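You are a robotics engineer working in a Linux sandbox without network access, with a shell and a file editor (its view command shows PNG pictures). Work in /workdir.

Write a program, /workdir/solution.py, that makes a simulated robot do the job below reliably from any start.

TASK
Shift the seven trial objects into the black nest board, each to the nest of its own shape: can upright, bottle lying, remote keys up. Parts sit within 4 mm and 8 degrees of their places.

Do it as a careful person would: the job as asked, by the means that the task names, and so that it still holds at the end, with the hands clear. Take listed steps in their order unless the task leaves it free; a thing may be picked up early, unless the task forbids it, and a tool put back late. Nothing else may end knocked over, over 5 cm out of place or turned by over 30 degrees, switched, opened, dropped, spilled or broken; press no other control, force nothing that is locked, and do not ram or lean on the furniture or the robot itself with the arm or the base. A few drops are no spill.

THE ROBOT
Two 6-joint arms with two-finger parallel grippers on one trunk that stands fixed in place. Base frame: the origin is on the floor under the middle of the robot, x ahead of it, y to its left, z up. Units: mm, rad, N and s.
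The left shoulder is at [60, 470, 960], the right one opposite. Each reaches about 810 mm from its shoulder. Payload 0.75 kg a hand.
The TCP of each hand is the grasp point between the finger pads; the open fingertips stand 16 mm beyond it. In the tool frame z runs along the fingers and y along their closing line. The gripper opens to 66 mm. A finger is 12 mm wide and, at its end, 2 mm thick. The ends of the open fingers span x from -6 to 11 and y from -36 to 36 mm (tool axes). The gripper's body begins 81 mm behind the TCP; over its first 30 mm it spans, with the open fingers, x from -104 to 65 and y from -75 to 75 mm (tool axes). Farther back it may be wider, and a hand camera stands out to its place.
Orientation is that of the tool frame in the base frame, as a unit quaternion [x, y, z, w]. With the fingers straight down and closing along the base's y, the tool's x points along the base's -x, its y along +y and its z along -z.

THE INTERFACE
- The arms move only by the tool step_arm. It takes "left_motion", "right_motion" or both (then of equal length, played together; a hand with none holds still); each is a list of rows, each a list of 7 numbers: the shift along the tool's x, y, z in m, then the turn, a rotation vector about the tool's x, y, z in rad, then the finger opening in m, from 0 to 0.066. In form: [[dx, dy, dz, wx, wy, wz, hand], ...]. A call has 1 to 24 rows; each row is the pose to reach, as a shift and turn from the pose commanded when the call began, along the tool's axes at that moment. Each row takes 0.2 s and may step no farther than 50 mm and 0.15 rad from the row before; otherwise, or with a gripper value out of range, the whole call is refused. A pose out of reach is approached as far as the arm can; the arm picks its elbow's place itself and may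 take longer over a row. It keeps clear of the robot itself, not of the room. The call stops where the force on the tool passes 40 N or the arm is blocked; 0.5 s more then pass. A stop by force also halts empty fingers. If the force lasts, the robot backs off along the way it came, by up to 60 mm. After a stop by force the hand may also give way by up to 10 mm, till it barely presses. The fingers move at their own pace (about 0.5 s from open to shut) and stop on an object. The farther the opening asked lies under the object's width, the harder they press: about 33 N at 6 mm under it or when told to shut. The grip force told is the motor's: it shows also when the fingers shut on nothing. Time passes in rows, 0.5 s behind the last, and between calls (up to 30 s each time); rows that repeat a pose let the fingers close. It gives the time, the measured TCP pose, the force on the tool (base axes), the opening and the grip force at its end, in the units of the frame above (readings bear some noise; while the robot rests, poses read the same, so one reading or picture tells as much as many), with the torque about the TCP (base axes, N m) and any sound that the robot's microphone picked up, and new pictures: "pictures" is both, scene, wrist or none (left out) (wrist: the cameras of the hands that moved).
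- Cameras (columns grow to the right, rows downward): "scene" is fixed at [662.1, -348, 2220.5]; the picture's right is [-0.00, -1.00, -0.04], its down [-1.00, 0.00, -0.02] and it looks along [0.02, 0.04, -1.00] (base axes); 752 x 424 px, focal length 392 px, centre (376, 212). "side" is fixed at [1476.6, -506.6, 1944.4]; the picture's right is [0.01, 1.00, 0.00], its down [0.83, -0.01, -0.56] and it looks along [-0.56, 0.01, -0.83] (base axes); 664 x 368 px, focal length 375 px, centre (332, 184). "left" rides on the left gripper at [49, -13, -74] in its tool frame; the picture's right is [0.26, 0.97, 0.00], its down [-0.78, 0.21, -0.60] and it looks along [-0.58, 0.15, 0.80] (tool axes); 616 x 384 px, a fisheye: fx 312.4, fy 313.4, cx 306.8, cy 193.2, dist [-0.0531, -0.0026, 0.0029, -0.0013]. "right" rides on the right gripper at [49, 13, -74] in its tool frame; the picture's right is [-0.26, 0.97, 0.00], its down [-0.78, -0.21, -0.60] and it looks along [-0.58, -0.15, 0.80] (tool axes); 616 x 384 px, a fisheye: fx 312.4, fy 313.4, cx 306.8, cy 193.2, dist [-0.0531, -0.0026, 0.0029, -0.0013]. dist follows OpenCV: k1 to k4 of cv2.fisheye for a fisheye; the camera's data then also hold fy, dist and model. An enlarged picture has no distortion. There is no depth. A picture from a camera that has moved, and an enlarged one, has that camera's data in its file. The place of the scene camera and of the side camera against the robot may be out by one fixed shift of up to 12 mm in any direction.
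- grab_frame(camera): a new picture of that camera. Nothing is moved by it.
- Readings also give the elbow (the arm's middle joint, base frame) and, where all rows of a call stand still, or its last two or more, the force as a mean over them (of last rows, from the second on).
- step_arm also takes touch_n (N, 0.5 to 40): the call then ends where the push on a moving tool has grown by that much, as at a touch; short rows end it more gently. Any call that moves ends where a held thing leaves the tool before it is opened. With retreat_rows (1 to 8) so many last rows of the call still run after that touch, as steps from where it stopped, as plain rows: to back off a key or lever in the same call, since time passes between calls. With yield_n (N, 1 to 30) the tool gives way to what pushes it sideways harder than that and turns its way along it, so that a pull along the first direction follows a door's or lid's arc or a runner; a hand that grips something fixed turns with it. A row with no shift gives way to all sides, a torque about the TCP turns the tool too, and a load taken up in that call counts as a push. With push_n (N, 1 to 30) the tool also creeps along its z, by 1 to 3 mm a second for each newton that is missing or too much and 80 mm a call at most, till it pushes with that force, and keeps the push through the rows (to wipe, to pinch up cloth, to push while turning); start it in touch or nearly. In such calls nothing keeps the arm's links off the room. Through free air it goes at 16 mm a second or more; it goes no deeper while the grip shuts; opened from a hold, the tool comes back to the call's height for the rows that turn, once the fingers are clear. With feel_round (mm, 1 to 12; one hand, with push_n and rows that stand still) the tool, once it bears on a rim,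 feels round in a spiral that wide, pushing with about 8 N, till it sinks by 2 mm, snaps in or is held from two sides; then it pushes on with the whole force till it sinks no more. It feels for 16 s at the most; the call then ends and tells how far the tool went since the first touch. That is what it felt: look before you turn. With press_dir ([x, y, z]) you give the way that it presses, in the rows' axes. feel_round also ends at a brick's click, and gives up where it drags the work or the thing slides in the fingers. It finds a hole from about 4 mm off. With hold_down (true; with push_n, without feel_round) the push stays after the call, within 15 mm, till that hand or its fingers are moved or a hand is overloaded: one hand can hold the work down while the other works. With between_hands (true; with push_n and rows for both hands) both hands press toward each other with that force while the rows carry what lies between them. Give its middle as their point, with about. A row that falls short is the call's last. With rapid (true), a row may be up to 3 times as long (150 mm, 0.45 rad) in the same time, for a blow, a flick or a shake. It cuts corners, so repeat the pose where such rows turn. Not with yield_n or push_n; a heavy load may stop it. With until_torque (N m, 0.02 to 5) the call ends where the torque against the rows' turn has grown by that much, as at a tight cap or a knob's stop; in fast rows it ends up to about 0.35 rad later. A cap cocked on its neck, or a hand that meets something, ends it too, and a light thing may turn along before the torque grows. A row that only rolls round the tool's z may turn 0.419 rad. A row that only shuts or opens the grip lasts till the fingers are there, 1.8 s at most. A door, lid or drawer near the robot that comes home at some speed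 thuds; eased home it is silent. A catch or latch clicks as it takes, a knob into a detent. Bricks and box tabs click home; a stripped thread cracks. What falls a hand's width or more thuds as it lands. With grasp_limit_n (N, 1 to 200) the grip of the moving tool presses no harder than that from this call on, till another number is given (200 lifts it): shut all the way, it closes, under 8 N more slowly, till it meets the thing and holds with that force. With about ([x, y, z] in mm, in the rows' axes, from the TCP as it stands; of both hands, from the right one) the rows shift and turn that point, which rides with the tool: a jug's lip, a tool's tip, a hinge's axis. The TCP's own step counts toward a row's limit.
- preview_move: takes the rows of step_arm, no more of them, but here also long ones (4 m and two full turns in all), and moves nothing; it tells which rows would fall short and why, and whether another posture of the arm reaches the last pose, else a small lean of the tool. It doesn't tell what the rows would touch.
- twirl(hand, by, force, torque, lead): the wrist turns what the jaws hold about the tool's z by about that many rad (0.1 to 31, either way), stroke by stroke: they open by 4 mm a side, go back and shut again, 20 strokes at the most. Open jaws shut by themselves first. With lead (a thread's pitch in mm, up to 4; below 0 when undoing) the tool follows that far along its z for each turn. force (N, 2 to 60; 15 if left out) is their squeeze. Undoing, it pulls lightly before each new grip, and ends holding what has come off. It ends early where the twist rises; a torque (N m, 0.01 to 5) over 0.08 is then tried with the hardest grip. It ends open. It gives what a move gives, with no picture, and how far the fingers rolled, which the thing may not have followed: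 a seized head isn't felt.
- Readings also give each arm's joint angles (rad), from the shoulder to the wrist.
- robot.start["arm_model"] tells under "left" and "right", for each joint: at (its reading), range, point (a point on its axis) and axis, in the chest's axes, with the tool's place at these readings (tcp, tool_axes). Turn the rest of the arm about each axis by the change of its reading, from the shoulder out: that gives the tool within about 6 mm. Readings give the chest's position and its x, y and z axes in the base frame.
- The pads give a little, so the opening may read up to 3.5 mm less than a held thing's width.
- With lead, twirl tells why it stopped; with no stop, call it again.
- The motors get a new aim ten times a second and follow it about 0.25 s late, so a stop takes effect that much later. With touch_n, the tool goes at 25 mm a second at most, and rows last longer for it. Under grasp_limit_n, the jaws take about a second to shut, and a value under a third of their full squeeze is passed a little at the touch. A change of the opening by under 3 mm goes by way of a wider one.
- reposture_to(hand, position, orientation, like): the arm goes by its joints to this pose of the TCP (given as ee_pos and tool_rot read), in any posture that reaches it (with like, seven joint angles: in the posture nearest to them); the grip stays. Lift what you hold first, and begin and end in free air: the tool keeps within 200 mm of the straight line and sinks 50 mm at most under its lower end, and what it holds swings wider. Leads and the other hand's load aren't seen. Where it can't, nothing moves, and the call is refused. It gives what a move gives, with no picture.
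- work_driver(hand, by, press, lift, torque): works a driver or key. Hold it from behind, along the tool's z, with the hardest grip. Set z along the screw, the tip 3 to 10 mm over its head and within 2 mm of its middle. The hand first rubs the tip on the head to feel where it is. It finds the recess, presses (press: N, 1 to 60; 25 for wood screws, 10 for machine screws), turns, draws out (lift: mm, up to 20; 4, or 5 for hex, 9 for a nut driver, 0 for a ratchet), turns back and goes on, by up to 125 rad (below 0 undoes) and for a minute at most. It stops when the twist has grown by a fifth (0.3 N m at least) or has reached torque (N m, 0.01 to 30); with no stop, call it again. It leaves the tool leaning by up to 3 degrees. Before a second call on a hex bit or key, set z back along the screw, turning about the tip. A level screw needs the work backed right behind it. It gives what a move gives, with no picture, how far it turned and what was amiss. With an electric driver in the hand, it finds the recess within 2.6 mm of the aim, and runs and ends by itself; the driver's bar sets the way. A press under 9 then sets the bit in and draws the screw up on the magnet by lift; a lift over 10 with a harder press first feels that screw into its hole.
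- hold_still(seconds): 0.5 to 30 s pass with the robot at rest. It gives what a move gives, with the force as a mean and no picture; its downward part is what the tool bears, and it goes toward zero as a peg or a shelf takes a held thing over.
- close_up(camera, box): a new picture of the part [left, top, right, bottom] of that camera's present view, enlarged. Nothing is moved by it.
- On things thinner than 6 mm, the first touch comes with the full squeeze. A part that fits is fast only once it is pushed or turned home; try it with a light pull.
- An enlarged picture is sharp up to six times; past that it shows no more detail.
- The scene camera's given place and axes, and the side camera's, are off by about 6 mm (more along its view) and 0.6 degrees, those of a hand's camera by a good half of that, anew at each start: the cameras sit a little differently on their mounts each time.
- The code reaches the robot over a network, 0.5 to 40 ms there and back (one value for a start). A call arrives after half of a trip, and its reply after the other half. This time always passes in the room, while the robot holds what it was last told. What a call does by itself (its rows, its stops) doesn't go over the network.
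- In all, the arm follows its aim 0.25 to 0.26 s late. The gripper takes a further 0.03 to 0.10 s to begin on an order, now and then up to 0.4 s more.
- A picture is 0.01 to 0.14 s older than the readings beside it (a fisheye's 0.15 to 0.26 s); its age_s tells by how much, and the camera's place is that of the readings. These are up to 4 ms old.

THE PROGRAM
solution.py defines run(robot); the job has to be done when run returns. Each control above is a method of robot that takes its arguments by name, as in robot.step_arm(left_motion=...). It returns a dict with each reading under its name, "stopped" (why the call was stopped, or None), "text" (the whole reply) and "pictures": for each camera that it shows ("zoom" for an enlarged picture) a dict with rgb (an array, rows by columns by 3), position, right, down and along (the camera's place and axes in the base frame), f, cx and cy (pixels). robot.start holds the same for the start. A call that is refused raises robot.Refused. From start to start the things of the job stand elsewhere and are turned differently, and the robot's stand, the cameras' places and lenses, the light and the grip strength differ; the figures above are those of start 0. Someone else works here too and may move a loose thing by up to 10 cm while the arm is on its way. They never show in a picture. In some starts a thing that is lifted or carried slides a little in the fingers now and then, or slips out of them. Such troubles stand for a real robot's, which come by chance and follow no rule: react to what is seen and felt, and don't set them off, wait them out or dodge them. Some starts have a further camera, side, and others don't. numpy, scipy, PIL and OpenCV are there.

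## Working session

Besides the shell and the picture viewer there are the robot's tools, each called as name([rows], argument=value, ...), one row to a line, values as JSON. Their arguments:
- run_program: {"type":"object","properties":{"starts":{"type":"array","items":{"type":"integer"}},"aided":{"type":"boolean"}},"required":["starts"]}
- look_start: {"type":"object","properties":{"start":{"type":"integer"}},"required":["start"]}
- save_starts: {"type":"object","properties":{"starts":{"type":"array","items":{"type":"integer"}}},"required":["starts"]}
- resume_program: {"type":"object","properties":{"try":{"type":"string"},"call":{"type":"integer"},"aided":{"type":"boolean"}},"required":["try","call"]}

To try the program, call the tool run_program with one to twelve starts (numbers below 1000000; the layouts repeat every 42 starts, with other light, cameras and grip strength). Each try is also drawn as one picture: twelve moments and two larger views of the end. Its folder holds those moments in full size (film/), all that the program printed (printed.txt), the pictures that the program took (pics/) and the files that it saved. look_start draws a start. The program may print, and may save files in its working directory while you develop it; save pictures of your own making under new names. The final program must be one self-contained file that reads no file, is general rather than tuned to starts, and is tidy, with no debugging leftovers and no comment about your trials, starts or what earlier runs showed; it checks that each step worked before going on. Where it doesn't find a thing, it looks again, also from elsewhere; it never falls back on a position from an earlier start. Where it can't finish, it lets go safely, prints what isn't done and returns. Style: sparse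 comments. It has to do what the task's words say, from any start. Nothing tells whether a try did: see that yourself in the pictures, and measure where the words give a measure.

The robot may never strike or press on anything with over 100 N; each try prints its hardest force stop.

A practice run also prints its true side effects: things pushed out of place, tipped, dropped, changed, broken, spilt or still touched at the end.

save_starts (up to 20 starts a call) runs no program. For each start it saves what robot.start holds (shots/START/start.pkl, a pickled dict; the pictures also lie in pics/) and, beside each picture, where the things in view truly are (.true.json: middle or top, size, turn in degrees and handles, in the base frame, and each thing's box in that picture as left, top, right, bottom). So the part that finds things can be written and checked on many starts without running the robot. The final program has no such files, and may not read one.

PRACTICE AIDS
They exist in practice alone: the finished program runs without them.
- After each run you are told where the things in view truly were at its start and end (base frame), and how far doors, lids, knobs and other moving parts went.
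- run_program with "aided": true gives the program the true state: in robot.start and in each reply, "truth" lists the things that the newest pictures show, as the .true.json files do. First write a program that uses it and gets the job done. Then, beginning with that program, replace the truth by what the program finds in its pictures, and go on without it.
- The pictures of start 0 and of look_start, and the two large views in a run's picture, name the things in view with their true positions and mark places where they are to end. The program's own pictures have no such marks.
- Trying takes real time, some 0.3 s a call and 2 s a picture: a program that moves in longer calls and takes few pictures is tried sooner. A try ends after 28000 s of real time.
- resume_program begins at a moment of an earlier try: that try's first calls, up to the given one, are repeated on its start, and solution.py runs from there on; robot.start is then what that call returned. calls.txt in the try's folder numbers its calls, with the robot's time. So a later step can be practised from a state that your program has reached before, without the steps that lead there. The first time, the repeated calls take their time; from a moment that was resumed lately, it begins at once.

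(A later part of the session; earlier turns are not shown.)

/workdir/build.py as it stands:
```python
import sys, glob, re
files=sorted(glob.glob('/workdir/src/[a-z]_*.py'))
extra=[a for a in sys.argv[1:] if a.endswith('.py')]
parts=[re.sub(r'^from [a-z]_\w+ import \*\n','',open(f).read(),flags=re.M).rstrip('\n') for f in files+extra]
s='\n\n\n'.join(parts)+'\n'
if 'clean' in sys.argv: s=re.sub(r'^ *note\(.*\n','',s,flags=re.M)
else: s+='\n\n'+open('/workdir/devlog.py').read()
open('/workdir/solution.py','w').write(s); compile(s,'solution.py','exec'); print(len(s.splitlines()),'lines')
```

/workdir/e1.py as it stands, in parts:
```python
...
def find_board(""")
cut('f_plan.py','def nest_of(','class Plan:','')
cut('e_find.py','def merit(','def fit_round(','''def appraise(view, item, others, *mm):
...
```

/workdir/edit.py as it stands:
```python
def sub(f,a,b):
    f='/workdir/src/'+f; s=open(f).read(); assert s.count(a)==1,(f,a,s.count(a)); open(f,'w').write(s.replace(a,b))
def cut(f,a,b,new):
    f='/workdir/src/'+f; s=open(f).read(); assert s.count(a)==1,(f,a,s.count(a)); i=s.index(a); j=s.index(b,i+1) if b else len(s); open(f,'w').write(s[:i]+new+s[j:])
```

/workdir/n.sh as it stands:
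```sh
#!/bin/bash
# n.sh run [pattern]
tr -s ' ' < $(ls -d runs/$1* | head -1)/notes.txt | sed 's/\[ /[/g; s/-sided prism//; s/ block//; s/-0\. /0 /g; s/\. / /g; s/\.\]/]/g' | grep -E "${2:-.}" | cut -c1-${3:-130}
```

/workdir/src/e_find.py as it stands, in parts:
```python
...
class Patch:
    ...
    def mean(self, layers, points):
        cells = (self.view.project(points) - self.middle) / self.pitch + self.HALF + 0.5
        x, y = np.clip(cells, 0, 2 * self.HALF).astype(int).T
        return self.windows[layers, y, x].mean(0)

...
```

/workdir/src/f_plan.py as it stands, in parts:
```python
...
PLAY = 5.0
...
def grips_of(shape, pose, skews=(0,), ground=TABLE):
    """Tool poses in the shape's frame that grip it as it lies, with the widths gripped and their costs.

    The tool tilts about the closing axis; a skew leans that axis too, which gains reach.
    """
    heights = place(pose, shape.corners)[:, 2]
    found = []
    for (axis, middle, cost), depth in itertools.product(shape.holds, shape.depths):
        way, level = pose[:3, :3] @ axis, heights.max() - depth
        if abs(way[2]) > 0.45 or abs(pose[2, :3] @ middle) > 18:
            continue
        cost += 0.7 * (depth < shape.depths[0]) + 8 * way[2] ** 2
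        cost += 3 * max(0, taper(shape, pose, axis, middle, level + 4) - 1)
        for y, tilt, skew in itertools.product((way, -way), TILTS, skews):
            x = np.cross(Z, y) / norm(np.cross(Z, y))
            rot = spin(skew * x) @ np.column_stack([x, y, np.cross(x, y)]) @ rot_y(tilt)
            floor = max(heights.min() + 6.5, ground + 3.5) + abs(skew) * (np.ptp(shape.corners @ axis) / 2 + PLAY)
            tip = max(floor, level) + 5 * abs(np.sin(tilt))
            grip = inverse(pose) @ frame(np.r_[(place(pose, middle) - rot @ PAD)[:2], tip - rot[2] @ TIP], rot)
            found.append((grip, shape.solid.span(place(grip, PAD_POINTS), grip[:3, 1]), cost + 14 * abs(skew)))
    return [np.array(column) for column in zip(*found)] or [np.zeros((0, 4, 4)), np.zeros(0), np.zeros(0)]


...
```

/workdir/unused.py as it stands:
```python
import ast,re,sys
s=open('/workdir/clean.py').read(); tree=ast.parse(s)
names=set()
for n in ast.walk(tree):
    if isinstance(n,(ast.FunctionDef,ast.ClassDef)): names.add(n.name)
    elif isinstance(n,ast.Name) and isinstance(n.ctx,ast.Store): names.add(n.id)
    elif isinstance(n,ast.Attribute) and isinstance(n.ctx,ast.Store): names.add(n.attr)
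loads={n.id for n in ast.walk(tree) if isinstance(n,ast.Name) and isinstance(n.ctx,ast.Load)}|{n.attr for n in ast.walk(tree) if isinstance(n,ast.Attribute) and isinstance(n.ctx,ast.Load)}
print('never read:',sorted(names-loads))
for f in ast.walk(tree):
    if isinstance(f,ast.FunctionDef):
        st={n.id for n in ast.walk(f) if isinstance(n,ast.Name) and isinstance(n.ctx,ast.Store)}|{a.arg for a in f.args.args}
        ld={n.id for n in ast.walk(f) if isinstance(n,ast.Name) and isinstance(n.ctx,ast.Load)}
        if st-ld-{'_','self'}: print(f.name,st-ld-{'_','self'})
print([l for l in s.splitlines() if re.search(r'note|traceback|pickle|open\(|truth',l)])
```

```bash
cd /workdir; cat > t20.py <<'E'
import glob,re,sys,numpy as np
rows=[]
for d in sorted(glob.glob('/workdir/runs/0[1-3]*')):
    if int(d.split('/')[-1][:3])<17: continue
    try: N=[' '.join(l.replace('[',' ').replace(']',' ').split()) for l in open(d+'/notes.txt')]
    except Exception: continue
    cur=None
    for l in N:
        w=l.split()
        if len(w)<2: continue
        if w[1]=='PLAN':
            cur=dict(run=d.split('/')[-1],name=w[2],nest='True' in w,lean=float(w[-2])); rows.append(cur)
        elif cur is None: continue
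        elif w[1]=='grasp': cur['gz']=float(w[4])
        elif w[1]=='HELD' and 'hz' not in cur: cur['hz']=float(w[-5])
        elif w[1]=='TROUBLE' and ('left the tool' in l or 'slipped' in l): cur['slip']=int(w[0]); cur['early']='hz' not in cur
        elif w[1]=='bottom': cur['gap']=float(w[-1]); cur['bz']=float(w[4])
        elif w[1]=='MISS': cur['miss']=cur.get('miss',0)+1
R=[r for r in rows if 'gz' in r]
for n in sorted({r['name'] for r in R}):
    S=[r for r in R if r['name']==n]; g=np.array([r['gz'] for r in S])
    print(n,len(S),'gz %.1f+-%.1f'%(g.mean(),g.std()),'slips',sum('slip' in r for r in S),'miss',sum('miss' in r for r in S))
S=[r for r in R if r['name']=='remote']
print('gap',np.percentile([r['gap'] for r in S if 'gap' in r],[0,10,50,90,100]),'bz',np.percentile([r['bz'] for r in S if 'gap' in r],[0,10,50,90,100]))
print('relay instead',sum(r['nest'] and 'gap' not in r and 'hz' in r and 'slip' not in r and not r['run'][:3] in('030','031','032') for r in S),'of',sum(r['nest'] and not r['run'][:3] in('030','031','032') for r in S))
for r in S:
    if 'slip' in r: print(r)
E
python3 t20.py
```

```text
bottle 157 gz 0.1+-2.2 slips 4 miss 1
can 122 gz 0.0+-1.2 slips 7 miss 1
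cube 111 gz -0.2+-1.3 slips 0 miss 2
oval 137 gz -0.1+-1.4 slips 1 miss 3
remote 209 gz -0.0+-1.3 slips 13 miss 4
six-sided 117 gz -0.3+-1.2 slips 5 miss 3
three-sided 190 gz -0.3+-1.4 slips 1 miss 6
gap [0.    3.563 5.47  6.342 6.72 ] bz [0.5  3.28 5.   6.72 8.3 ]
relay instead 20 of 89
{'run': '019_start101', 'name': 'remote', 'nest': True, 'lean': -6.0, 'gz': 0.5, 'slip': 244, 'early': True}
{'run': '019_start96', 'name': 'remote', 'nest': True, 'lean': 0.0, 'gz': 0.9, 'hz': -0.8, 'slip': 245, 'early': False}
{'run': '027_start111', 'name': 'remote', 'nest': True, 'lean': -6.0, 'gz': 0.6, 'hz': 0.2, 'slip': 268, 'early': False}
{'run': '027_start112', 'name': 'remote', 'nest': False, 'lean': -12.0, 'gz': -0.5, 'slip': 212, 'early': True}
{'run': '028_start65', 'name': 'remote', 'nest': True, 'lean': 0.0, 'gz': 0.6, 'slip': 264, 'early': True}
{'run': '028_start65', 'name': 'remote', 'nest': True, 'lean': -0.0, 'gz': -0.4, 'hz': -0.2, 'slip': 280, 'early': False}
{'run': '030_start73', 'name': 'remote', 'nest': False, 'lean': -0.0, 'gz': -0.5, 'hz': -0.0, 'slip': 286, 'early': False}
{'run': '031_start61', 'name': 'remote', 'nest': True, 'lean': 0.0, 'gz': 0.0, 'slip': 481, 'early': True}
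{'run': '031_start61', 'name': 'remote', 'nest': True, 'lean': -0.0, 'gz': -0.6, 'slip': 519, 'early': True}
{'run': '031_start61', 'name': 'remote', 'nest': True, 'lean': 6.0, 'gz': 0.2, 'slip': 558, 'early': True}
{'run': '031_start61', 'name': 'remote', 'nest': True, 'lean': 6.0, 'gz': 0.4, 'slip': 595, 'early': True}
{'run': '033_start203', 'name': 'remote', 'nest': False, 'lean': -0.0, 'gz': -0.4, 'hz': -0.9, 'slip': 180, 'early': False}
{'run': '033_start203', 'name': 'remote', 'nest': True, 'lean': -0.0, 'gz': 0.8, 'hz': -0.4, 'slip': 196, 'early': False}
```

```bash
cd /workdir; df -h . | tail -1; du -sh runs; python3 - <<'E'
from edit import *
sub('f_plan.py','''            floor = max(heights.min() + 6.5, ground + 3.5) + abs(skew) * (np.ptp(shape.corners @ axis) / 2 + PLAY)
            tip = max(floor, level) + 5 * abs(np.sin(tilt))
''','''            dip = abs(skew) * (np.ptp(shape.corners @ axis) / 2 + PLAY)
            tip = max(level, heights.min() + 6.5 + max(1, dip), ground + 3.5 + dip) + 5 * abs(np.sin(tilt))
''')
E
(python3 cover2.py all 0 > /tmp/a0.txt &); python3 cover2.py all 1; sleep 20; cat /tmp/a0.txt; python3 build.py
```

```text
/dev/vda        252G  3.5G   78G   5% /
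1.9G	runs
1:8/4.2 3:10/4.7 5:10/15.7 7:11/4.6 9:9/6.7 11:9/3.5 13:8/4.3 15:10/4.1 17:8/3.5 19:9/4.2 21:9/3.5 23:9/3.5 25:9/3.8 27:8/4.9 30:7/3.9 32:10/6.6 34:9/5.7 36:9/6.0 38:10/5.7 40:8/3.5 0:9/6.5 2:9/3.5 4:10/10.0 6:10/4.3 8:9/4.4 10:9/3.5 12:9/3.7 14:7/3.9 16:9/4.6 18:9/6.4 20:10/4.3 22:10/4.5 24:10/5.2 26:9/3.5 29:9/7.5 31:9/3.5 33:9/3.6 35:10/5.4 37:8/4.4 39:10/4.2 41:11/4.3 1787 lines
```

run_program(starts=[223,224,225,226,227,228,229,230,231,232,233,234])

```text
start 223: the program ran to its end; ended at 360 s after 239 calls; force stops 0; side effects: none; picture: runs/035_start223/film.png
truly, at the start (base frame, mm): mini can middle [361.0, 167.0, 794.0], turned 101.0 degrees; mini bottle middle [333.0, 258.0, 768.0], turned 172.0 degrees; mini remote middle [502.0, 237.0, 759.0], turned -154.0 degrees; wooden cube middle [408.0, 92.0, 767.0], turned -50.0 degrees; three-sided prism middle [512.0, 63.0, 768.0], turned -22.0 degrees; six-sided prism middle [295.0, 65.0, 771.0], turned -60.0 degrees; oval block middle [543.0, 152.0, 765.0], turned -34.0 degrees; wooden peg middle [543.0, -20.0, 793.0], turned -90.0 degrees; peg board middle [545.0, -80.0, 764.0], turned -88.0 degrees; wooden peg middle [610.0, -78.0, 785.0], turned -90.0 degrees; wooden peg middle [617.0, -138.0, 785.0], turned -90.0 degrees; turntable run button middle [638.0, 45.0, 790.0], slid to -0.0 (shut 0.0, open 2.0); tennis ball middle [606.0, -248.0, 787.0], turned -73.0 degrees; small grey tray middle [606.0, -248.0, 761.0], turned -73.0 degrees; letter block middle [705.0, -95.0, 767.0], turned -78.0 degrees; turntable platter middle [780.0, 125.0, 796.0], turned to 0.0 degrees (shut 0.0, open 360.0)
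truly, at the end (base frame, mm): mini can middle [339.0, -235.0, 800.0], turned -87.0 degrees; mini bottle middle [431.0, -44.0, 774.0], turned 96.0 degrees; mini remote middle [433.0, -194.0, 765.0], turned -90.0 degrees; wooden cube middle [338.0, -171.0, 773.0], turned -180.0 degrees; three-sided prism middle [337.0, -117.0, 774.0], turned -90.0 degrees; six-sided prism middle [338.0, -61.0, 777.0], turned -90.0 degrees; oval block middle [338.0, -3.0, 771.0], turned 90.0 degrees
truly, parts that move: turntable run button slides from 0 (shut) to 2 (open) mm: -0 at the start, -0 to -0 on the way, -0 at the end; turntable platter turns from 0 (shut) to 360 (open) degrees: 0 at the start, 0 to 0 on the way, 0 at the end
All seven objects are in their nests.

start 224: the program ran to its end; ended at 296 s after 216 calls; force stops 0; side effects: none; picture: runs/035_start224/film.png
truly, at the start (base frame, mm): mini can middle [388.0, -28.0, 794.0], turned -48.0 degrees; mini bottle middle [396.0, 60.0, 768.0], turned -170.0 degrees; mini remote middle [540.0, 32.0, 759.0], turned 38.0 degrees; wooden cube middle [563.0, -148.0, 767.0], turned 55.0 degrees; three-sided prism middle [463.0, -51.0, 768.0], turned 12.0 degrees; six-sided prism middle [353.0, -99.0, 771.0], turned -87.0 degrees; oval block middle [457.0, -129.0, 765.0], turned -51.0 degrees; wooden peg middle [593.0, -220.0, 793.0], turned -90.0 degrees; peg board middle [595.0, -280.0, 764.0], turned -88.0 degrees; wooden peg middle [667.0, -338.0, 785.0], turned -90.0 degrees; wooden peg middle [660.0, -278.0, 785.0], turned -90.0 degrees; tennis ball middle [595.0, -522.0, 787.0], turned -90.0 degrees; small grey tray middle [595.0, -522.0, 761.0], turned -90.0 degrees; turntable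 run button middle [688.0, -155.0, 790.0], slid to -0.0 (shut 0.0, open 2.0); letter block middle [755.0, -295.0, 767.0], turned -78.0 degrees; letter block middle [790.0, -350.0, 767.0], turned -55.0 degrees
truly, at the end (base frame, mm): mini can middle [386.0, -435.0, 800.0], turned -104.0 degrees; mini bottle middle [483.0, -245.0, 774.0], turned 96.0 degrees; mini remote middle [483.0, -395.0, 765.0], turned -90.0 degrees; wooden cube middle [388.0, -372.0, 773.0], turned 0.0 degrees; three-sided prism middle [379.0, -312.0, 774.0], turned 30.0 degrees; six-sided prism middle [389.0, -260.0, 777.0], turned -90.0 degrees; oval block middle [388.0, -201.0, 771.0], turned -91.0 degrees; tennis ball middle [595.0, -522.0, 787.0], turned -90.0 degrees; small grey tray middle [595.0, -522.0, 761.0], turned -90.0 degrees
truly, parts that move: turntable run button slides from 0 (shut) to 2 (open) mm: -0 at the start, -0 to -0 on the way, -0 at the end; turntable platter turns from 0 (shut) to 360 (open) degrees: 0 at the start, 0 to 0 on the way, 0 at the end
Setback: stopped in row 11 (right hand): the held thing left the tool; the commanded pose is now the measured one
Setback: stopped in row 7 (right hand): the held thing left the tool; the commanded pose is now the measured one
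All seven objects are in their nests.

start 225: the program ran to its end; ended at 458 s after 309 calls; force stops 0; side effects: none; picture: runs/035_start225/film.png
truly, at the start (base frame, mm): mini can middle [383.0, 31.0, 794.0], turned -91.0 degrees; mini bottle middle [401.0, 211.0, 768.0], turned -172.0 degrees; mini remote middle [563.0, 194.0, 759.0], turned -169.0 degrees; wooden cube middle [540.0, 87.0, 767.0], turned 83.0 degrees; three-sided prism middle [465.0, 75.0, 768.0], turned -128.0 degrees; six-sided prism middle [389.0, 103.0, 771.0], turned -168.0 degrees; oval block middle [322.0, 14.0, 765.0], turned -2.0 degrees; wooden peg middle [593.0, -70.0, 793.0], turned -90.0 degrees; peg board middle [595.0, -130.0, 764.0], turned -88.0 degrees; tennis ball middle [577.0, -372.0, 787.0], turned -59.0 degrees; wooden peg middle [660.0, -128.0, 785.0], turned -90.0 degrees; wooden peg middle [667.0, -188.0, 785.0], turned -90.0 degrees; small grey tray middle [577.0, -372.0, 761.0], turned -59.0 degrees; turntable run button middle [688.0, -5.0, 790.0], slid to -0.0 (shut 0.0, open 2.0); letter block middle [755.0, -145.0, 767.0], turned -78.0 degrees
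truly, at the end (base frame, mm): mini can middle [388.0, -287.0, 800.0], turned -118.0 degrees; mini bottle middle [481.0, -96.0, 774.0], turned 95.0 degrees; mini remote middle [482.0, -244.0, 765.0], turned -90.0 degrees; wooden cube middle [388.0, -222.0, 773.0], turned 2.0 degrees; three-sided prism middle [388.0, -165.0, 774.0], turned -90.0 degrees; six-sided prism middle [388.0, -109.0, 777.0], turned -30.0 degrees; oval block middle [388.0, -52.0, 771.0], turned -89.0 degrees; tennis ball middle [577.0, -372.0, 787.0], turned -59.0 degrees; small grey tray middle [577.0, -372.0, 761.0], turned -59.0 degrees
truly, parts that move: turntable run button slides from 0 (shut) to 2 (open) mm: -0 at the start, -0 to -0 on the way, -0 at the end; turntable platter turns from 0 (shut) to 360 (open) degrees: 0 at the start, 0 to 0 on the way, 0 at the end
All seven objects are in their nests.

start 226: the program ran to its end; ended at 339 s after 242 calls; force stops 0; side effects: none; picture: runs/035_start226/film.png
truly, at the start (base frame, mm): mini can middle [364.0, 13.0, 794.0], turned 96.0 degrees; mini bottle middle [417.0, 94.0, 768.0], turned 166.0 degrees; mini remote middle [555.0, 95.0, 759.0], turned -177.0 degrees; wooden cube middle [470.0, -90.0, 767.0], turned 170.0 degrees; three-sided prism middle [453.0, 9.0, 768.0], turned -107.0 degrees; six-sided prism middle [409.0, -77.0, 771.0], turned 146.0 degrees; oval block middle [563.0, -39.0, 765.0], turned 125.0 degrees; wooden peg middle [593.0, -170.0, 793.0], turned -90.0 degrees; peg board middle [595.0, -230.0, 764.0], turned -88.0 degrees; wooden peg middle [660.0, -228.0, 785.0], turned -90.0 degrees; wooden peg middle [667.0, -288.0, 785.0], turned -90.0 degrees; turntable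 run button middle [688.0, -105.0, 790.0], slid to -0.0 (shut 0.0, open 2.0); tennis ball middle [601.0, -445.0, 787.0], turned -111.0 degrees
truly, at the end (base frame, mm): mini can middle [388.0, -385.0, 800.0], turned 47.0 degrees; mini bottle middle [481.0, -196.0, 774.0], turned 96.0 degrees; mini remote middle [482.0, -345.0, 765.0], turned -90.0 degrees; wooden cube middle [389.0, -322.0, 773.0], turned 0.0 degrees; three-sided prism middle [387.0, -268.0, 774.0], turned -90.0 degrees; six-sided prism middle [387.0, -209.0, 777.0], turned 149.0 degrees; oval block middle [388.0, -151.0, 771.0], turned 90.0 degrees; tennis ball middle [601.0, -445.0, 787.0], turned -111.0 degrees; small grey tray middle [601.0, -445.0, 761.0], turned -111.0 degrees
truly, parts that move: turntable run button slides from 0 (shut) to 2 (open) mm: -0 at the start, -0 to -0 on the way, -0 at the end; turntable platter turns from 0 (shut) to 360 (open) degrees: 0 at the start, 0 to 0 on the way, 0 at the end
All seven objects are in their nests.

start 227: the program ran to its end; ended at 345 s after 240 calls; force stops 0; side effects: none; picture: runs/035_start227/film.png
truly, at the start (base frame, mm): mini can middle [259.0, 118.0, 794.0], turned 38.0 degrees; mini bottle middle [329.0, 213.0, 768.0], turned 178.0 degrees; mini remote middle [447.0, 104.0, 759.0], turned -159.0 degrees; wooden cube middle [432.0, 5.0, 767.0], turned 89.0 degrees; three-sided prism middle [344.0, 147.0, 768.0], turned -60.0 degrees; six-sided prism middle [288.0, 38.0, 771.0], turned 91.0 degrees; oval block middle [354.0, 8.0, 765.0], turned -67.0 degrees; wooden peg middle [493.0, -70.0, 793.0], turned -90.0 degrees; turntable run button middle [588.0, -5.0, 790.0], slid to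 -0.0 (shut 0.0, open 2.0); peg board middle [495.0, -130.0, 764.0], turned -88.0 degrees; wooden peg middle [560.0, -128.0, 785.0], turned -90.0 degrees; wooden peg middle [567.0, -188.0, 785.0], turned -90.0 degrees; tennis ball middle [504.0, -314.0, 787.0], turned -99.0 degrees; turntable platter middle [730.0, 75.0, 796.0], turned to 0.0 degrees (shut 0.0, open 360.0)
truly, at the end (base frame, mm): mini can middle [287.0, -285.0, 800.0], turned 142.0 degrees; mini bottle middle [382.0, -95.0, 774.0], turned 97.0 degrees; mini remote middle [382.0, -244.0, 765.0], turned -90.0 degrees; wooden cube middle [287.0, -223.0, 773.0], turned -90.0 degrees; three-sided prism middle [278.0, -162.0, 774.0], turned 31.0 degrees; six-sided prism middle [288.0, -109.0, 777.0], turned 151.0 degrees; oval block middle [288.0, -53.0, 771.0], turned 90.0 degrees; tennis ball middle [504.0, -314.0, 787.0], turned -99.0 degrees; small grey tray middle [504.0, -314.0, 761.0], turned -99.0 degrees
truly, parts that move: turntable run button slides from 0 (shut) to 2 (open) mm: -0 at the start, -0 to -0 on the way, -0 at the end; turntable platter turns from 0 (shut) to 360 (open) degrees: 0 at the start, 0 to 0 on the way, 0 at the end
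Setback: stopped in row 5 (right hand): the held thing left the tool; the commanded pose is now the measured one
All seven objects are in their nests.

start 228: the program ran to its end; ended at 334 s after 226 calls; force stops 0; side effects: none; picture: runs/035_start228/film.png
truly, at the start (base frame, mm): mini can middle [351.0, 20.0, 794.0], turned -25.0 degrees; mini bottle middle [401.0, 110.0, 768.0], turned 179.0 degrees; mini remote middle [542.0, 49.0, 759.0], turned -171.0 degrees; wooden cube middle [498.0, -81.0, 767.0], turned -152.0 degrees; three-sided prism middle [448.0, 18.0, 768.0], turned -78.0 degrees; six-sided prism middle [420.0, -72.0, 771.0], turned 147.0 degrees; oval block middle [567.0, -33.0, 765.0], turned -179.0 degrees; wooden peg middle [593.0, -170.0, 793.0], turned -90.0 degrees; peg board middle [595.0, -230.0, 764.0], turned -88.0 degrees; wooden peg middle [660.0, -228.0, 785.0], turned -90.0 degrees; turntable run button middle [688.0, -105.0, 790.0], slid to -0.0 (shut 0.0, open 2.0); wooden peg middle [667.0, -288.0, 785.0], turned -90.0 degrees
truly, at the end (base frame, mm): mini can middle [390.0, -388.0, 800.0], turned -63.0 degrees; mini bottle middle [483.0, -195.0, 774.0], turned 96.0 degrees; mini remote middle [483.0, -344.0, 765.0], turned -90.0 degrees; wooden cube middle [388.0, -322.0, 773.0], turned 90.0 degrees; three-sided prism middle [381.0, -271.0, 774.0], turned 150.0 degrees; six-sided prism middle [388.0, -211.0, 777.0], turned 150.0 degrees; oval block middle [388.0, -152.0, 771.0], turned 90.0 degrees
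truly, parts that move: turntable run button slides from 0 (shut) to 2 (open) mm: -0 at the start, -0 to -0 on the way, -0 at the end; turntable platter turns from 0 (shut) to 360 (open) degrees: 0 at the start, 0 to 0 on the way, 0 at the end
All seven objects are in their nests.

start 229: the program ran to its end; ended at 366 s after 243 calls; force stops 0; side effects: none; picture: runs/035_start229/film.png
truly, at the start (base frame, mm): mini can middle [367.0, 20.0, 794.0], turned 27.0 degrees; mini bottle middle [356.0, 105.0, 768.0], turned 170.0 degrees; mini remote middle [506.0, 57.0, 759.0], turned -12.0 degrees; wooden cube middle [450.0, -50.0, 767.0], turned 179.0 degrees; three-sided prism middle [282.0, -39.0, 768.0], turned -28.0 degrees; six-sided prism middle [364.0, -87.0, 771.0], turned 117.0 degrees; oval block middle [516.0, -52.0, 765.0], turned -157.0 degrees; wooden peg middle [543.0, -170.0, 793.0], turned -90.0 degrees; peg board middle [545.0, -230.0, 764.0], turned -88.0 degrees; turntable run button middle [638.0, -105.0, 790.0], slid to -0.0 (shut 0.0, open 2.0); wooden peg middle [610.0, -228.0, 785.0], turned -90.0 degrees; wooden peg middle [617.0, -288.0, 785.0], turned -90.0 degrees
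truly, at the end (base frame, mm): mini can middle [340.0, -386.0, 800.0], turned -24.0 degrees; mini bottle middle [432.0, -194.0, 774.0], turned 96.0 degrees; mini remote middle [432.0, -344.0, 765.0], turned -89.0 degrees; wooden cube middle [339.0, -322.0, 773.0], turned 0.0 degrees; three-sided prism middle [330.0, -261.0, 774.0], turned 30.0 degrees; six-sided prism middle [339.0, -211.0, 777.0], turned 149.0 degrees; oval block middle [337.0, -152.0, 771.0], turned 91.0 degrees; tennis ball middle [590.0, -422.0, 787.0], turned -125.0 degrees; small grey tray middle [590.0, -422.0, 761.0], turned -125.0 degrees
truly, parts that move: turntable run button slides from 0 (shut) to 2 (open) mm: -0 at the start, -0 to -0 on the way, -0 at the end; turntable platter turns from 0 (shut) to 360 (open) degrees: 0 at the start, 0 to 0 on the way, 0 at the end
All seven objects are in their nests.

start 230: the program ran to its end; ended at 416 s after 283 calls; force stops 0; side effects: none; picture: runs/035_start230/film.png
truly, at the start (base frame, mm): mini can middle [454.0, 106.0, 794.0], turned -91.0 degrees; mini bottle middle [385.0, 200.0, 768.0], turned 171.0 degrees; mini remote middle [551.0, 139.0, 759.0], turned 0.0 degrees; wooden cube middle [441.0, 45.0, 767.0], turned -8.0 degrees; three-sided prism middle [529.0, 42.0, 768.0], turned -134.0 degrees; six-sided prism middle [320.0, 29.0, 771.0], turned 104.0 degrees; oval block middle [354.0, 119.0, 765.0], turned -44.0 degrees; wooden peg middle [593.0, -70.0, 793.0], turned -90.0 degrees; peg board middle [595.0, -130.0, 764.0], turned -88.0 degrees; tennis ball middle [584.0, -322.0, 787.0], turned -73.0 degrees; wooden peg middle [660.0, -128.0, 785.0], turned -90.0 degrees; small grey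 tray middle [584.0, -322.0, 761.0], turned -73.0 degrees; wooden peg middle [667.0, -188.0, 785.0], turned -90.0 degrees
truly, at the end (base frame, mm): mini can middle [385.0, -287.0, 800.0], turned 77.0 degrees; mini bottle middle [482.0, -94.0, 774.0], turned 96.0 degrees; mini remote middle [483.0, -244.0, 765.0], turned -90.0 degrees; wooden cube middle [387.0, -221.0, 773.0], turned 180.0 degrees; three-sided prism middle [379.0, -170.0, 774.0], turned 150.0 degrees; six-sided prism middle [388.0, -110.0, 777.0], turned 89.0 degrees; oval block middle [388.0, -51.0, 771.0], turned -90.0 degrees
truly, parts that move: turntable run button slides from 0 (shut) to 2 (open) mm: -0 at the start, -0 to -0 on the way, -0 at the end; turntable platter turns from 0 (shut) to 360 (open) degrees: 0 at the start, 0 to 0 on the way, 0 at the end
All seven objects are in their nests.

start 231: the program ran to its end; ended at 352 s after 248 calls; force stops 0; side effects: none; picture: runs/035_start231/film.png
truly, at the start (base frame, mm): mini can middle [405.0, 13.0, 794.0], turned -90.0 degrees; mini bottle middle [299.0, 197.0, 768.0], turned -164.0 degrees; mini remote middle [459.0, 189.0, 759.0], turned -64.0 degrees; wooden cube middle [283.0, 13.0, 767.0], turned 90.0 degrees; three-sided prism middle [338.0, 99.0, 768.0], turned -107.0 degrees; six-sided prism middle [256.0, 101.0, 771.0], turned -117.0 degrees; oval block middle [484.0, 17.0, 765.0], turned 87.0 degrees; wooden peg middle [493.0, -70.0, 793.0], turned -90.0 degrees; peg board middle [495.0, -130.0, 764.0], turned -88.0 degrees; wooden peg middle [560.0, -128.0, 785.0], turned -90.0 degrees; wooden peg middle [567.0, -188.0, 785.0], turned -90.0 degrees; turntable run button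 middle [588.0, -5.0, 790.0], slid to -0.0 (shut 0.0, open 2.0); tennis ball middle [525.0, -321.0, 787.0], turned -110.0 degrees; small grey tray middle [525.0, -321.0, 761.0], turned -110.0 degrees; letter block middle [655.0, -145.0, 767.0], turned -78.0 degrees; letter block middle [690.0, -200.0, 767.0], turned -55.0 degrees
truly, at the end (base frame, mm): mini can middle [289.0, -286.0, 800.0], turned -97.0 degrees; mini bottle middle [382.0, -96.0, 774.0], turned 95.0 degrees; mini remote middle [381.0, -246.0, 765.0], turned -91.0 degrees; wooden cube middle [289.0, -222.0, 773.0], turned 180.0 degrees; three-sided prism middle [287.0, -167.0, 774.0], turned -91.0 degrees; six-sided prism middle [288.0, -110.0, 777.0], turned -30.0 degrees; oval block middle [288.0, -52.0, 771.0], turned -90.0 degrees; tennis ball middle [525.0, -321.0, 787.0], turned -110.0 degrees; small grey tray middle [525.0, -321.0, 761.0], turned -110.0 degrees
truly, parts that move: turntable run button slides from 0 (shut) to 2 (open) mm: -0 at the start, -0 to -0 on the way, -0 at the end; turntable platter turns from 0 (shut) to 360 (open) degrees: 0 at the start, 0 to 0 on the way, 0 at the end
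All seven objects are in their nests.

start 232: the program ran to its end; ended at 410 s after 273 calls; force stops 0; side effects: none; picture: runs/035_start232/film.png
truly, at the start (base frame, mm): mini can middle [377.0, 46.0, 794.0], turned -26.0 degrees; mini bottle middle [385.0, 165.0, 768.0], turned 178.0 degrees; mini remote middle [532.0, 151.0, 759.0], turned 123.0 degrees; wooden cube middle [436.0, -41.0, 767.0], turned 57.0 degrees; three-sided prism middle [515.0, 49.0, 768.0], turned -157.0 degrees; six-sided prism middle [367.0, -45.0, 771.0], turned 92.0 degrees; oval block middle [563.0, -30.0, 765.0], turned 160.0 degrees; wooden peg middle [593.0, -120.0, 793.0], turned -90.0 degrees; peg board middle [595.0, -180.0, 764.0], turned -88.0 degrees; wooden peg middle [660.0, -178.0, 785.0], turned -90.0 degrees; tennis ball middle [596.0, -362.0, 787.0], turned -103.0 degrees; wooden peg middle [667.0, -238.0, 785.0], turned -90.0 degrees; turntable run button middle [688.0, -55.0, 790.0], slid to -0.0 (shut 0.0, open 2.0); small grey tray middle [596.0, -362.0, 761.0], turned -103.0 degrees
truly, at the end (base frame, mm): mini can middle [387.0, -336.0, 800.0], turned 143.0 degrees; mini bottle middle [484.0, -144.0, 774.0], turned 96.0 degrees; mini remote middle [483.0, -295.0, 765.0], turned -90.0 degrees; wooden cube middle [388.0, -271.0, 773.0], turned -90.0 degrees; three-sided prism middle [381.0, -221.0, 774.0], turned 150.0 degrees; six-sided prism middle [387.0, -160.0, 777.0], turned 90.0 degrees; oval block middle [388.0, -103.0, 771.0], turned 89.0 degrees; tennis ball middle [596.0, -362.0, 787.0], turned -103.0 degrees
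truly, parts that move: turntable run button slides from 0 (shut) to 2 (open) mm: -0 at the start, -0 to -0 on the way, -0 at the end; turntable platter turns from 0 (shut) to 360 (open) degrees: 0 at the start, 0 to 0 on the way, 0 at the end
All seven objects are in their nests.

start 233: the program ran to its end; ended at 409 s after 295 calls; force stops 0; side effects: none; picture: runs/035_start233/film.png
truly, at the start (base frame, mm): mini can middle [275.0, 33.0, 794.0], turned -155.0 degrees; mini bottle middle [293.0, 158.0, 768.0], turned -176.0 degrees; mini remote middle [430.0, 144.0, 759.0], turned -150.0 degrees; wooden cube middle [308.0, -34.0, 767.0], turned 0.0 degrees; three-sided prism middle [417.0, 60.0, 768.0], turned -121.0 degrees; six-sided prism middle [236.0, -43.0, 771.0], turned 62.0 degrees; oval block middle [417.0, -13.0, 765.0], turned -17.0 degrees; wooden peg middle [493.0, -120.0, 793.0], turned -90.0 degrees; peg board middle [495.0, -180.0, 764.0], turned -88.0 degrees; wooden peg middle [560.0, -178.0, 785.0], turned -90.0 degrees; wooden peg middle [567.0, -238.0, 785.0], turned -90.0 degrees; turntable run button middle [588.0, -55.0, 790.0], slid to -0.0 (shut 0.0, open 2.0); tennis ball middle [530.0, -403.0, 787.0], turned -71.0 degrees; letter block middle [655.0, -195.0, 767.0], turned -78.0 degrees; small grey tray middle [530.0, -403.0, 761.0], turned -71.0 degrees
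truly, at the end (base frame, mm): mini can middle [288.0, -335.0, 800.0], turned 171.0 degrees; mini bottle middle [382.0, -145.0, 774.0], turned 97.0 degrees; mini remote middle [381.0, -295.0, 765.0], turned -90.0 degrees; wooden cube middle [288.0, -273.0, 773.0], turned 180.0 degrees; three-sided prism middle [288.0, -217.0, 774.0], turned -91.0 degrees; six-sided prism middle [287.0, -160.0, 777.0], turned -30.0 degrees; oval block middle [289.0, -101.0, 771.0], turned -90.0 degrees; tennis ball middle [530.0, -403.0, 787.0], turned -71.0 degrees; small grey tray middle [530.0, -403.0, 761.0], turned -71.0 degrees
truly, parts that move: turntable run button slides from 0 (shut) to 2 (open) mm: -0 at the start, -0 to -0 on the way, -0 at the end; turntable platter turns from 0 (shut) to 360 (open) degrees: 0 at the start, 0 to 0 on the way, 0 at the end
All seven objects are in their nests.

start 234: the program ran to its end; ended at 393 s after 282 calls; force stops 0; side effects: none; picture: runs/035_start234/film.png
truly, at the start (base frame, mm): mini can middle [311.0, 3.0, 794.0], turned -46.0 degrees; mini bottle middle [352.0, 95.0, 768.0], turned 173.0 degrees; mini remote middle [465.0, 106.0, 759.0], turned -67.0 degrees; wooden cube middle [485.0, -62.0, 767.0], turned -36.0 degrees; three-sided prism middle [401.0, -92.0, 768.0], turned 146.0 degrees; six-sided prism middle [299.0, -70.0, 771.0], turned -174.0 degrees; oval block middle [551.0, 78.0, 765.0], turned -81.0 degrees; wooden peg middle [543.0, -170.0, 793.0], turned -90.0 degrees; peg board middle [545.0, -230.0, 764.0], turned -88.0 degrees; wooden peg middle [610.0, -228.0, 785.0], turned -90.0 degrees; wooden peg middle [617.0, -288.0, 785.0], turned -90.0 degrees; turntable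 run button middle [638.0, -105.0, 790.0], slid to -0.0 (shut 0.0, open 2.0)
truly, at the end (base frame, mm): mini can middle [339.0, -387.0, 800.0], turned -78.0 degrees; mini bottle middle [431.0, -196.0, 774.0], turned 97.0 degrees; mini remote middle [432.0, -345.0, 765.0], turned -89.0 degrees; wooden cube middle [338.0, -321.0, 773.0], turned 178.0 degrees; three-sided prism middle [330.0, -270.0, 774.0], turned 150.0 degrees; six-sided prism middle [338.0, -211.0, 777.0], turned -151.0 degrees; oval block middle [338.0, -152.0, 771.0], turned 89.0 degrees; tennis ball middle [532.0, -472.0, 787.0], turned -99.0 degrees; small grey tray middle [532.0, -472.0, 761.0], turned -99.0 degrees
truly, parts that move: turntable run button slides from 0 (shut) to 2 (open) mm: -0 at the start, -0 to -0 on the way, -0 at the end; turntable platter turns from 0 (shut) to 360 (open) degrees: 0 at the start, 0 to 0 on the way, 0 at the end
All seven objects are in their nests.
```

```bash
cd /workdir; for r in runs/035*; do echo -n "${r##*start}:$(grep -c 'PLAN remote' $r/notes.txt)/$(grep -c 'HELD' $r/notes.txt)/$(grep -c MISS $r/notes.txt) "; done; echo; for s in 224 225 227 230 233 234; do echo == $s; ./n.sh 035_start$s 'PLAN|TROUBLE|found|MISS|missing' 90 | sed -n '9,$p' | sed 's/ True .*/+/; s/ False .*/~/; s/PLAN //; s/stopped in row.*/SLIP/' | tr '\n' ';'; echo; done; grep -h 'bottom' -A1 runs/035*/notes.txt | grep -B1 'sits remote' | grep bottom | tr -s ' ' | cut -c1-70
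```

```text
223:2/9/1 224:1/8/0 225:2/12/1 226:2/9/0 227:2/9/0 228:2/8/0 229:2/9/0 230:2/11/1 231:2/9/0 232:2/10/0 233:2/11/0 234:2/11/1 
== 224
 7 can right 0.00+; 33 six right 0.01+; 56 three right 0.21+; 59 found oval 0.97 0.00 [-71.7 211 15 ] [0 0 1] 0.20; 59 three right 0.21+; 83 oval right 0.71+;107 cube right 0.90+;132 bottle right 1.33+;144 TROUBLE SLIP;147 found bottle 0.90 0.00 [-1 313.6 17.6] [0 0 1] 0.20;148 missing [];148 bottle right 0.59+;158 TROUBLE SLIP;161 found bottle 0.89 0.00 [-4.8 310.2 17.6] [0 0 1] 0.20;162 missing [];162 bottle right 0.54+;187 remote right 3.85+;
== 225
 7 can right 0.37+; 34 oval right 0.38+; 58 six right 1.87+; 84 three left 3.16~;110 three right 0.12+;137 bottle left 3.69~;160 bottle right 0.61+;187 remote left 4.07~;211 remote right 0.89+;234 MISS;249 cube left 4.25~;275 cube right 0.25+;
== 227
 7 can right 1.45+; 22 TROUBLE SLIP; 25 found can 0.71 0.00 [-72.5 283.8 43.9] [0 0 1] 0.20; 25 missing []; 25 can right 0.84+; 51 six right 0.06+; 75 cube right 0.61+;101 bottle left 1.16+;130 oval right 1.84+;158 three left 2.37+;184 remote left 3.55~;207 remote right 0.49+;
== 230
 7 can right 3.46+; 36 six right 0.09+; 50 MISS; 65 cube right 1.43+; 91 oval left 1.83+;120 bottle left 3.68~;142 bottle right 0.61+;148 found bottle 0.78 0.01 [-9.7 242.1 17.7] [0 0 1] 0.20;148 bottle right 2.05+;172 three left 4.10~;199 three right 0.12+;226 remote left 4.26~;251 remote right 0.83+;
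== 233
 7 can right 0.01+; 33 cube right 0.10+; 36 found cube 1.00 0.00 [30.5 183 17 ] [0 0 1] 0.20; 36 six right 0.46+; 60 cube right 0.47+; 86 three right 1.29+;107 three right 0.02+;131 oval right 1.52+;153 oval right 1.38+;177 bottle left 3.06~;203 bottle right 0.02+;230 remote left 3.55~;255 remote right 0.45+;284 found six 0.88 0.72 [-38.4 63.5 35.7] [-0.4 0.1 0.9] 6.00;286 six right 0.59+;289 found six 0.92 0.64 [-45.1 60.2 26.7] [0 0 1] 0.70;
== 234
 7 can right 0.00+; 12 found can 0.63 0.03 [-10.2 250.2 43.9] [0 0 1] 0.20; 12 can right 0.00+; 36 three right 0.00+; 56 MISS; 71 six right 0.01+; 95 cube right 0.28+;120 bottle left 3.06~;146 bottle right 0.03+;173 remote left 3.48~;198 remote right 0.47+;225 oval left 5.30~;251 oval right 0.73+;
230 bottom [ 1.1 0.4 4.1 0.1 -0.5 0.3] 4.72
207 bottom [ 0.5 -0.2 4.4 0. -0.2 -0.1] 5.26
234 bottom [ 2.2 1.5 8.5 -0. -1.3 0. ] 4.18
245 bottom [0.2 0.4 4.7 0.1 0.1 0.2] 4.38
233 bottom [-0.8 -0.3 4.9 0.2 0.1 -0.3] 5.36
231 bottom [ 1.7 0. 7.3 0.1 -0.5 0.2] 5.26
191 bottom [ 0.3 0.2 4.6 0. -0.1 0.1] 5.24
208 bottom [ 0.3 -0.2 4.8 -0.2 0.1 -0.5] 4.00
274 bottom [ 1.5 1. 3.1 0.4 -0.2 -0. ] 3.01
239 bottom [ 0.6 -0.8 3.8 -0.3 0. -0.7] 5.07
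186 bottom [-1.2 0.1 2.2 -0.1 0.2 0.1] 3.49
278 bottom [-0.8 0.1 3.2 0.1 0.1 0. ] 4.02
221 bottom [ 0.5 -0.1 5.3 -0. 0.2 0.1] 5.53
```

```bash
cd /workdir; cp -r src src_035; python3 build.py clean; cp solution.py clean.py; python3 unused.py; awk 'length>120{print FILENAME": "FNR}' solution.py; grep -n '#' solution.py; grep -n -i -E 'start|trial|test|debug' solution.py | grep -v -E 'start\b.*=|\bstarts?\b[,\) \[@]' ; tail -48 solution.py
```

```text
1731 lines
never read: ['_']
samples {'pose'}
[]
14:# ---------------------------------------------------------------- geometry
136:# ---------------------------------------------------------------- pictures
333:# ---------------------------------------------------------------- shapes
550:# ---------------------------------------------------------------- arms
558:# Each joint rests within a dead band round its command: the band's middle and half width.
563:# Cuts through a finger: z, then its span in x and, from the gripping face outward, in y.
595:        # Offsets of the six joints, of the shoulder's place, and of the tool on the wrist.
646:    # -- seeing
698:    # -- moving
788:# ---------------------------------------------------------------- finding things
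792:# Where the things may be, in the board's frame: beside the board, and on or round it.
795:# Height of the lowest point, tilts tried and handicap: on the table, on the board, and in or on something.
1012:# ---------------------------------------------------------------- planning
1043:# Room kept free: round the robot's own mounting, and, in the board's frame, for what stands behind the board.
1243:# ---------------------------------------------------------------- what is where
1325:    # -- fixed cameras
1357:    # -- hand cameras
1477:# ---------------------------------------------------------------- the job
1518:    # -- picking
1588:    # -- putting down
1646:    # -- order of work
1:"""Moves the seven trial objects into their nests in the black board.
376:    """A trial object.
601:        self.brightest, self.looks = 0, 0
664:        """Places the camera on the hand by the open fingertips, which stand out in the brightest of its pictures."""
666:        view.rgb = self.brightest = np.maximum(self.brightest, view.rgb)
1255:    """A trial object: its pose if known, where it was last, and how often it has given trouble."""
1369:            trial, items = view.moved(view.pose, view.screens), self.scenery()
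1372:                aim_roughly(trial, marks + [(t.pose[:3, 3], t.shape.colour) for t in things if t.name != 'remote'])
1375:                fit(trial, [Item(item.shape, item.pose) for item in items], (36, 28, 20, 14), doubt)
1376:            fit(trial, items, (14, 10, 6), doubt)
1380:                best, most = (trial, items, good, doubt), 1.08 * support
1469:        """Starts afresh with all that has been measured."""
        if self.load and arm.width > EMPTY_HAND:
            self.misses += 1
            self.measure_load(40)
            return
        if self.load:
            self.load.pose = arm.tool
            self.load.lose()
            self.load = None
        elif arm.opening < arm.width - 3 and arm.width > EMPTY_HAND:
            self.release(arm.width + 2 * PLAY)
        if afresh:
            self.forget()
        self.survey()

    def finish(self):
        """Leaves the hands empty and clear."""
        for action in (lambda: self.load and self.put(Plan(goal=self.origin)), lambda: self.load and self.release(OPEN),
                       lambda: self.use(None)):
            try:
                action()
            except Exception as trouble:
                print('While clearing up:', trouble)

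    def run(self):
        upset, setbacks, reviews = True, 0, 0
        for _ in range(MOST_STEPS):
            try:
                if upset:
                    self.recover(setbacks % 4 == 3)
                    upset = False
                if self.board is not None and self.step():
                    setbacks = 0
                    continue
                reviews += 1
                if (self.board is not None and self.review()) or reviews > MOST_REVIEWS:
                    break
                if self.board is None or not self.step():
                    upset, setbacks = True, reviews + 1
            except Exception as trouble:
                print('Setback:', trouble)
                upset, setbacks = True, setbacks + 1
        self.finish()
        left = [thing.name for thing in self.things if not thing.seated]
        print('Not in their nests: ' + ', '.join(left) if left else 'All seven objects are in their nests.')


def run(robot):
    Job(robot).run()
```

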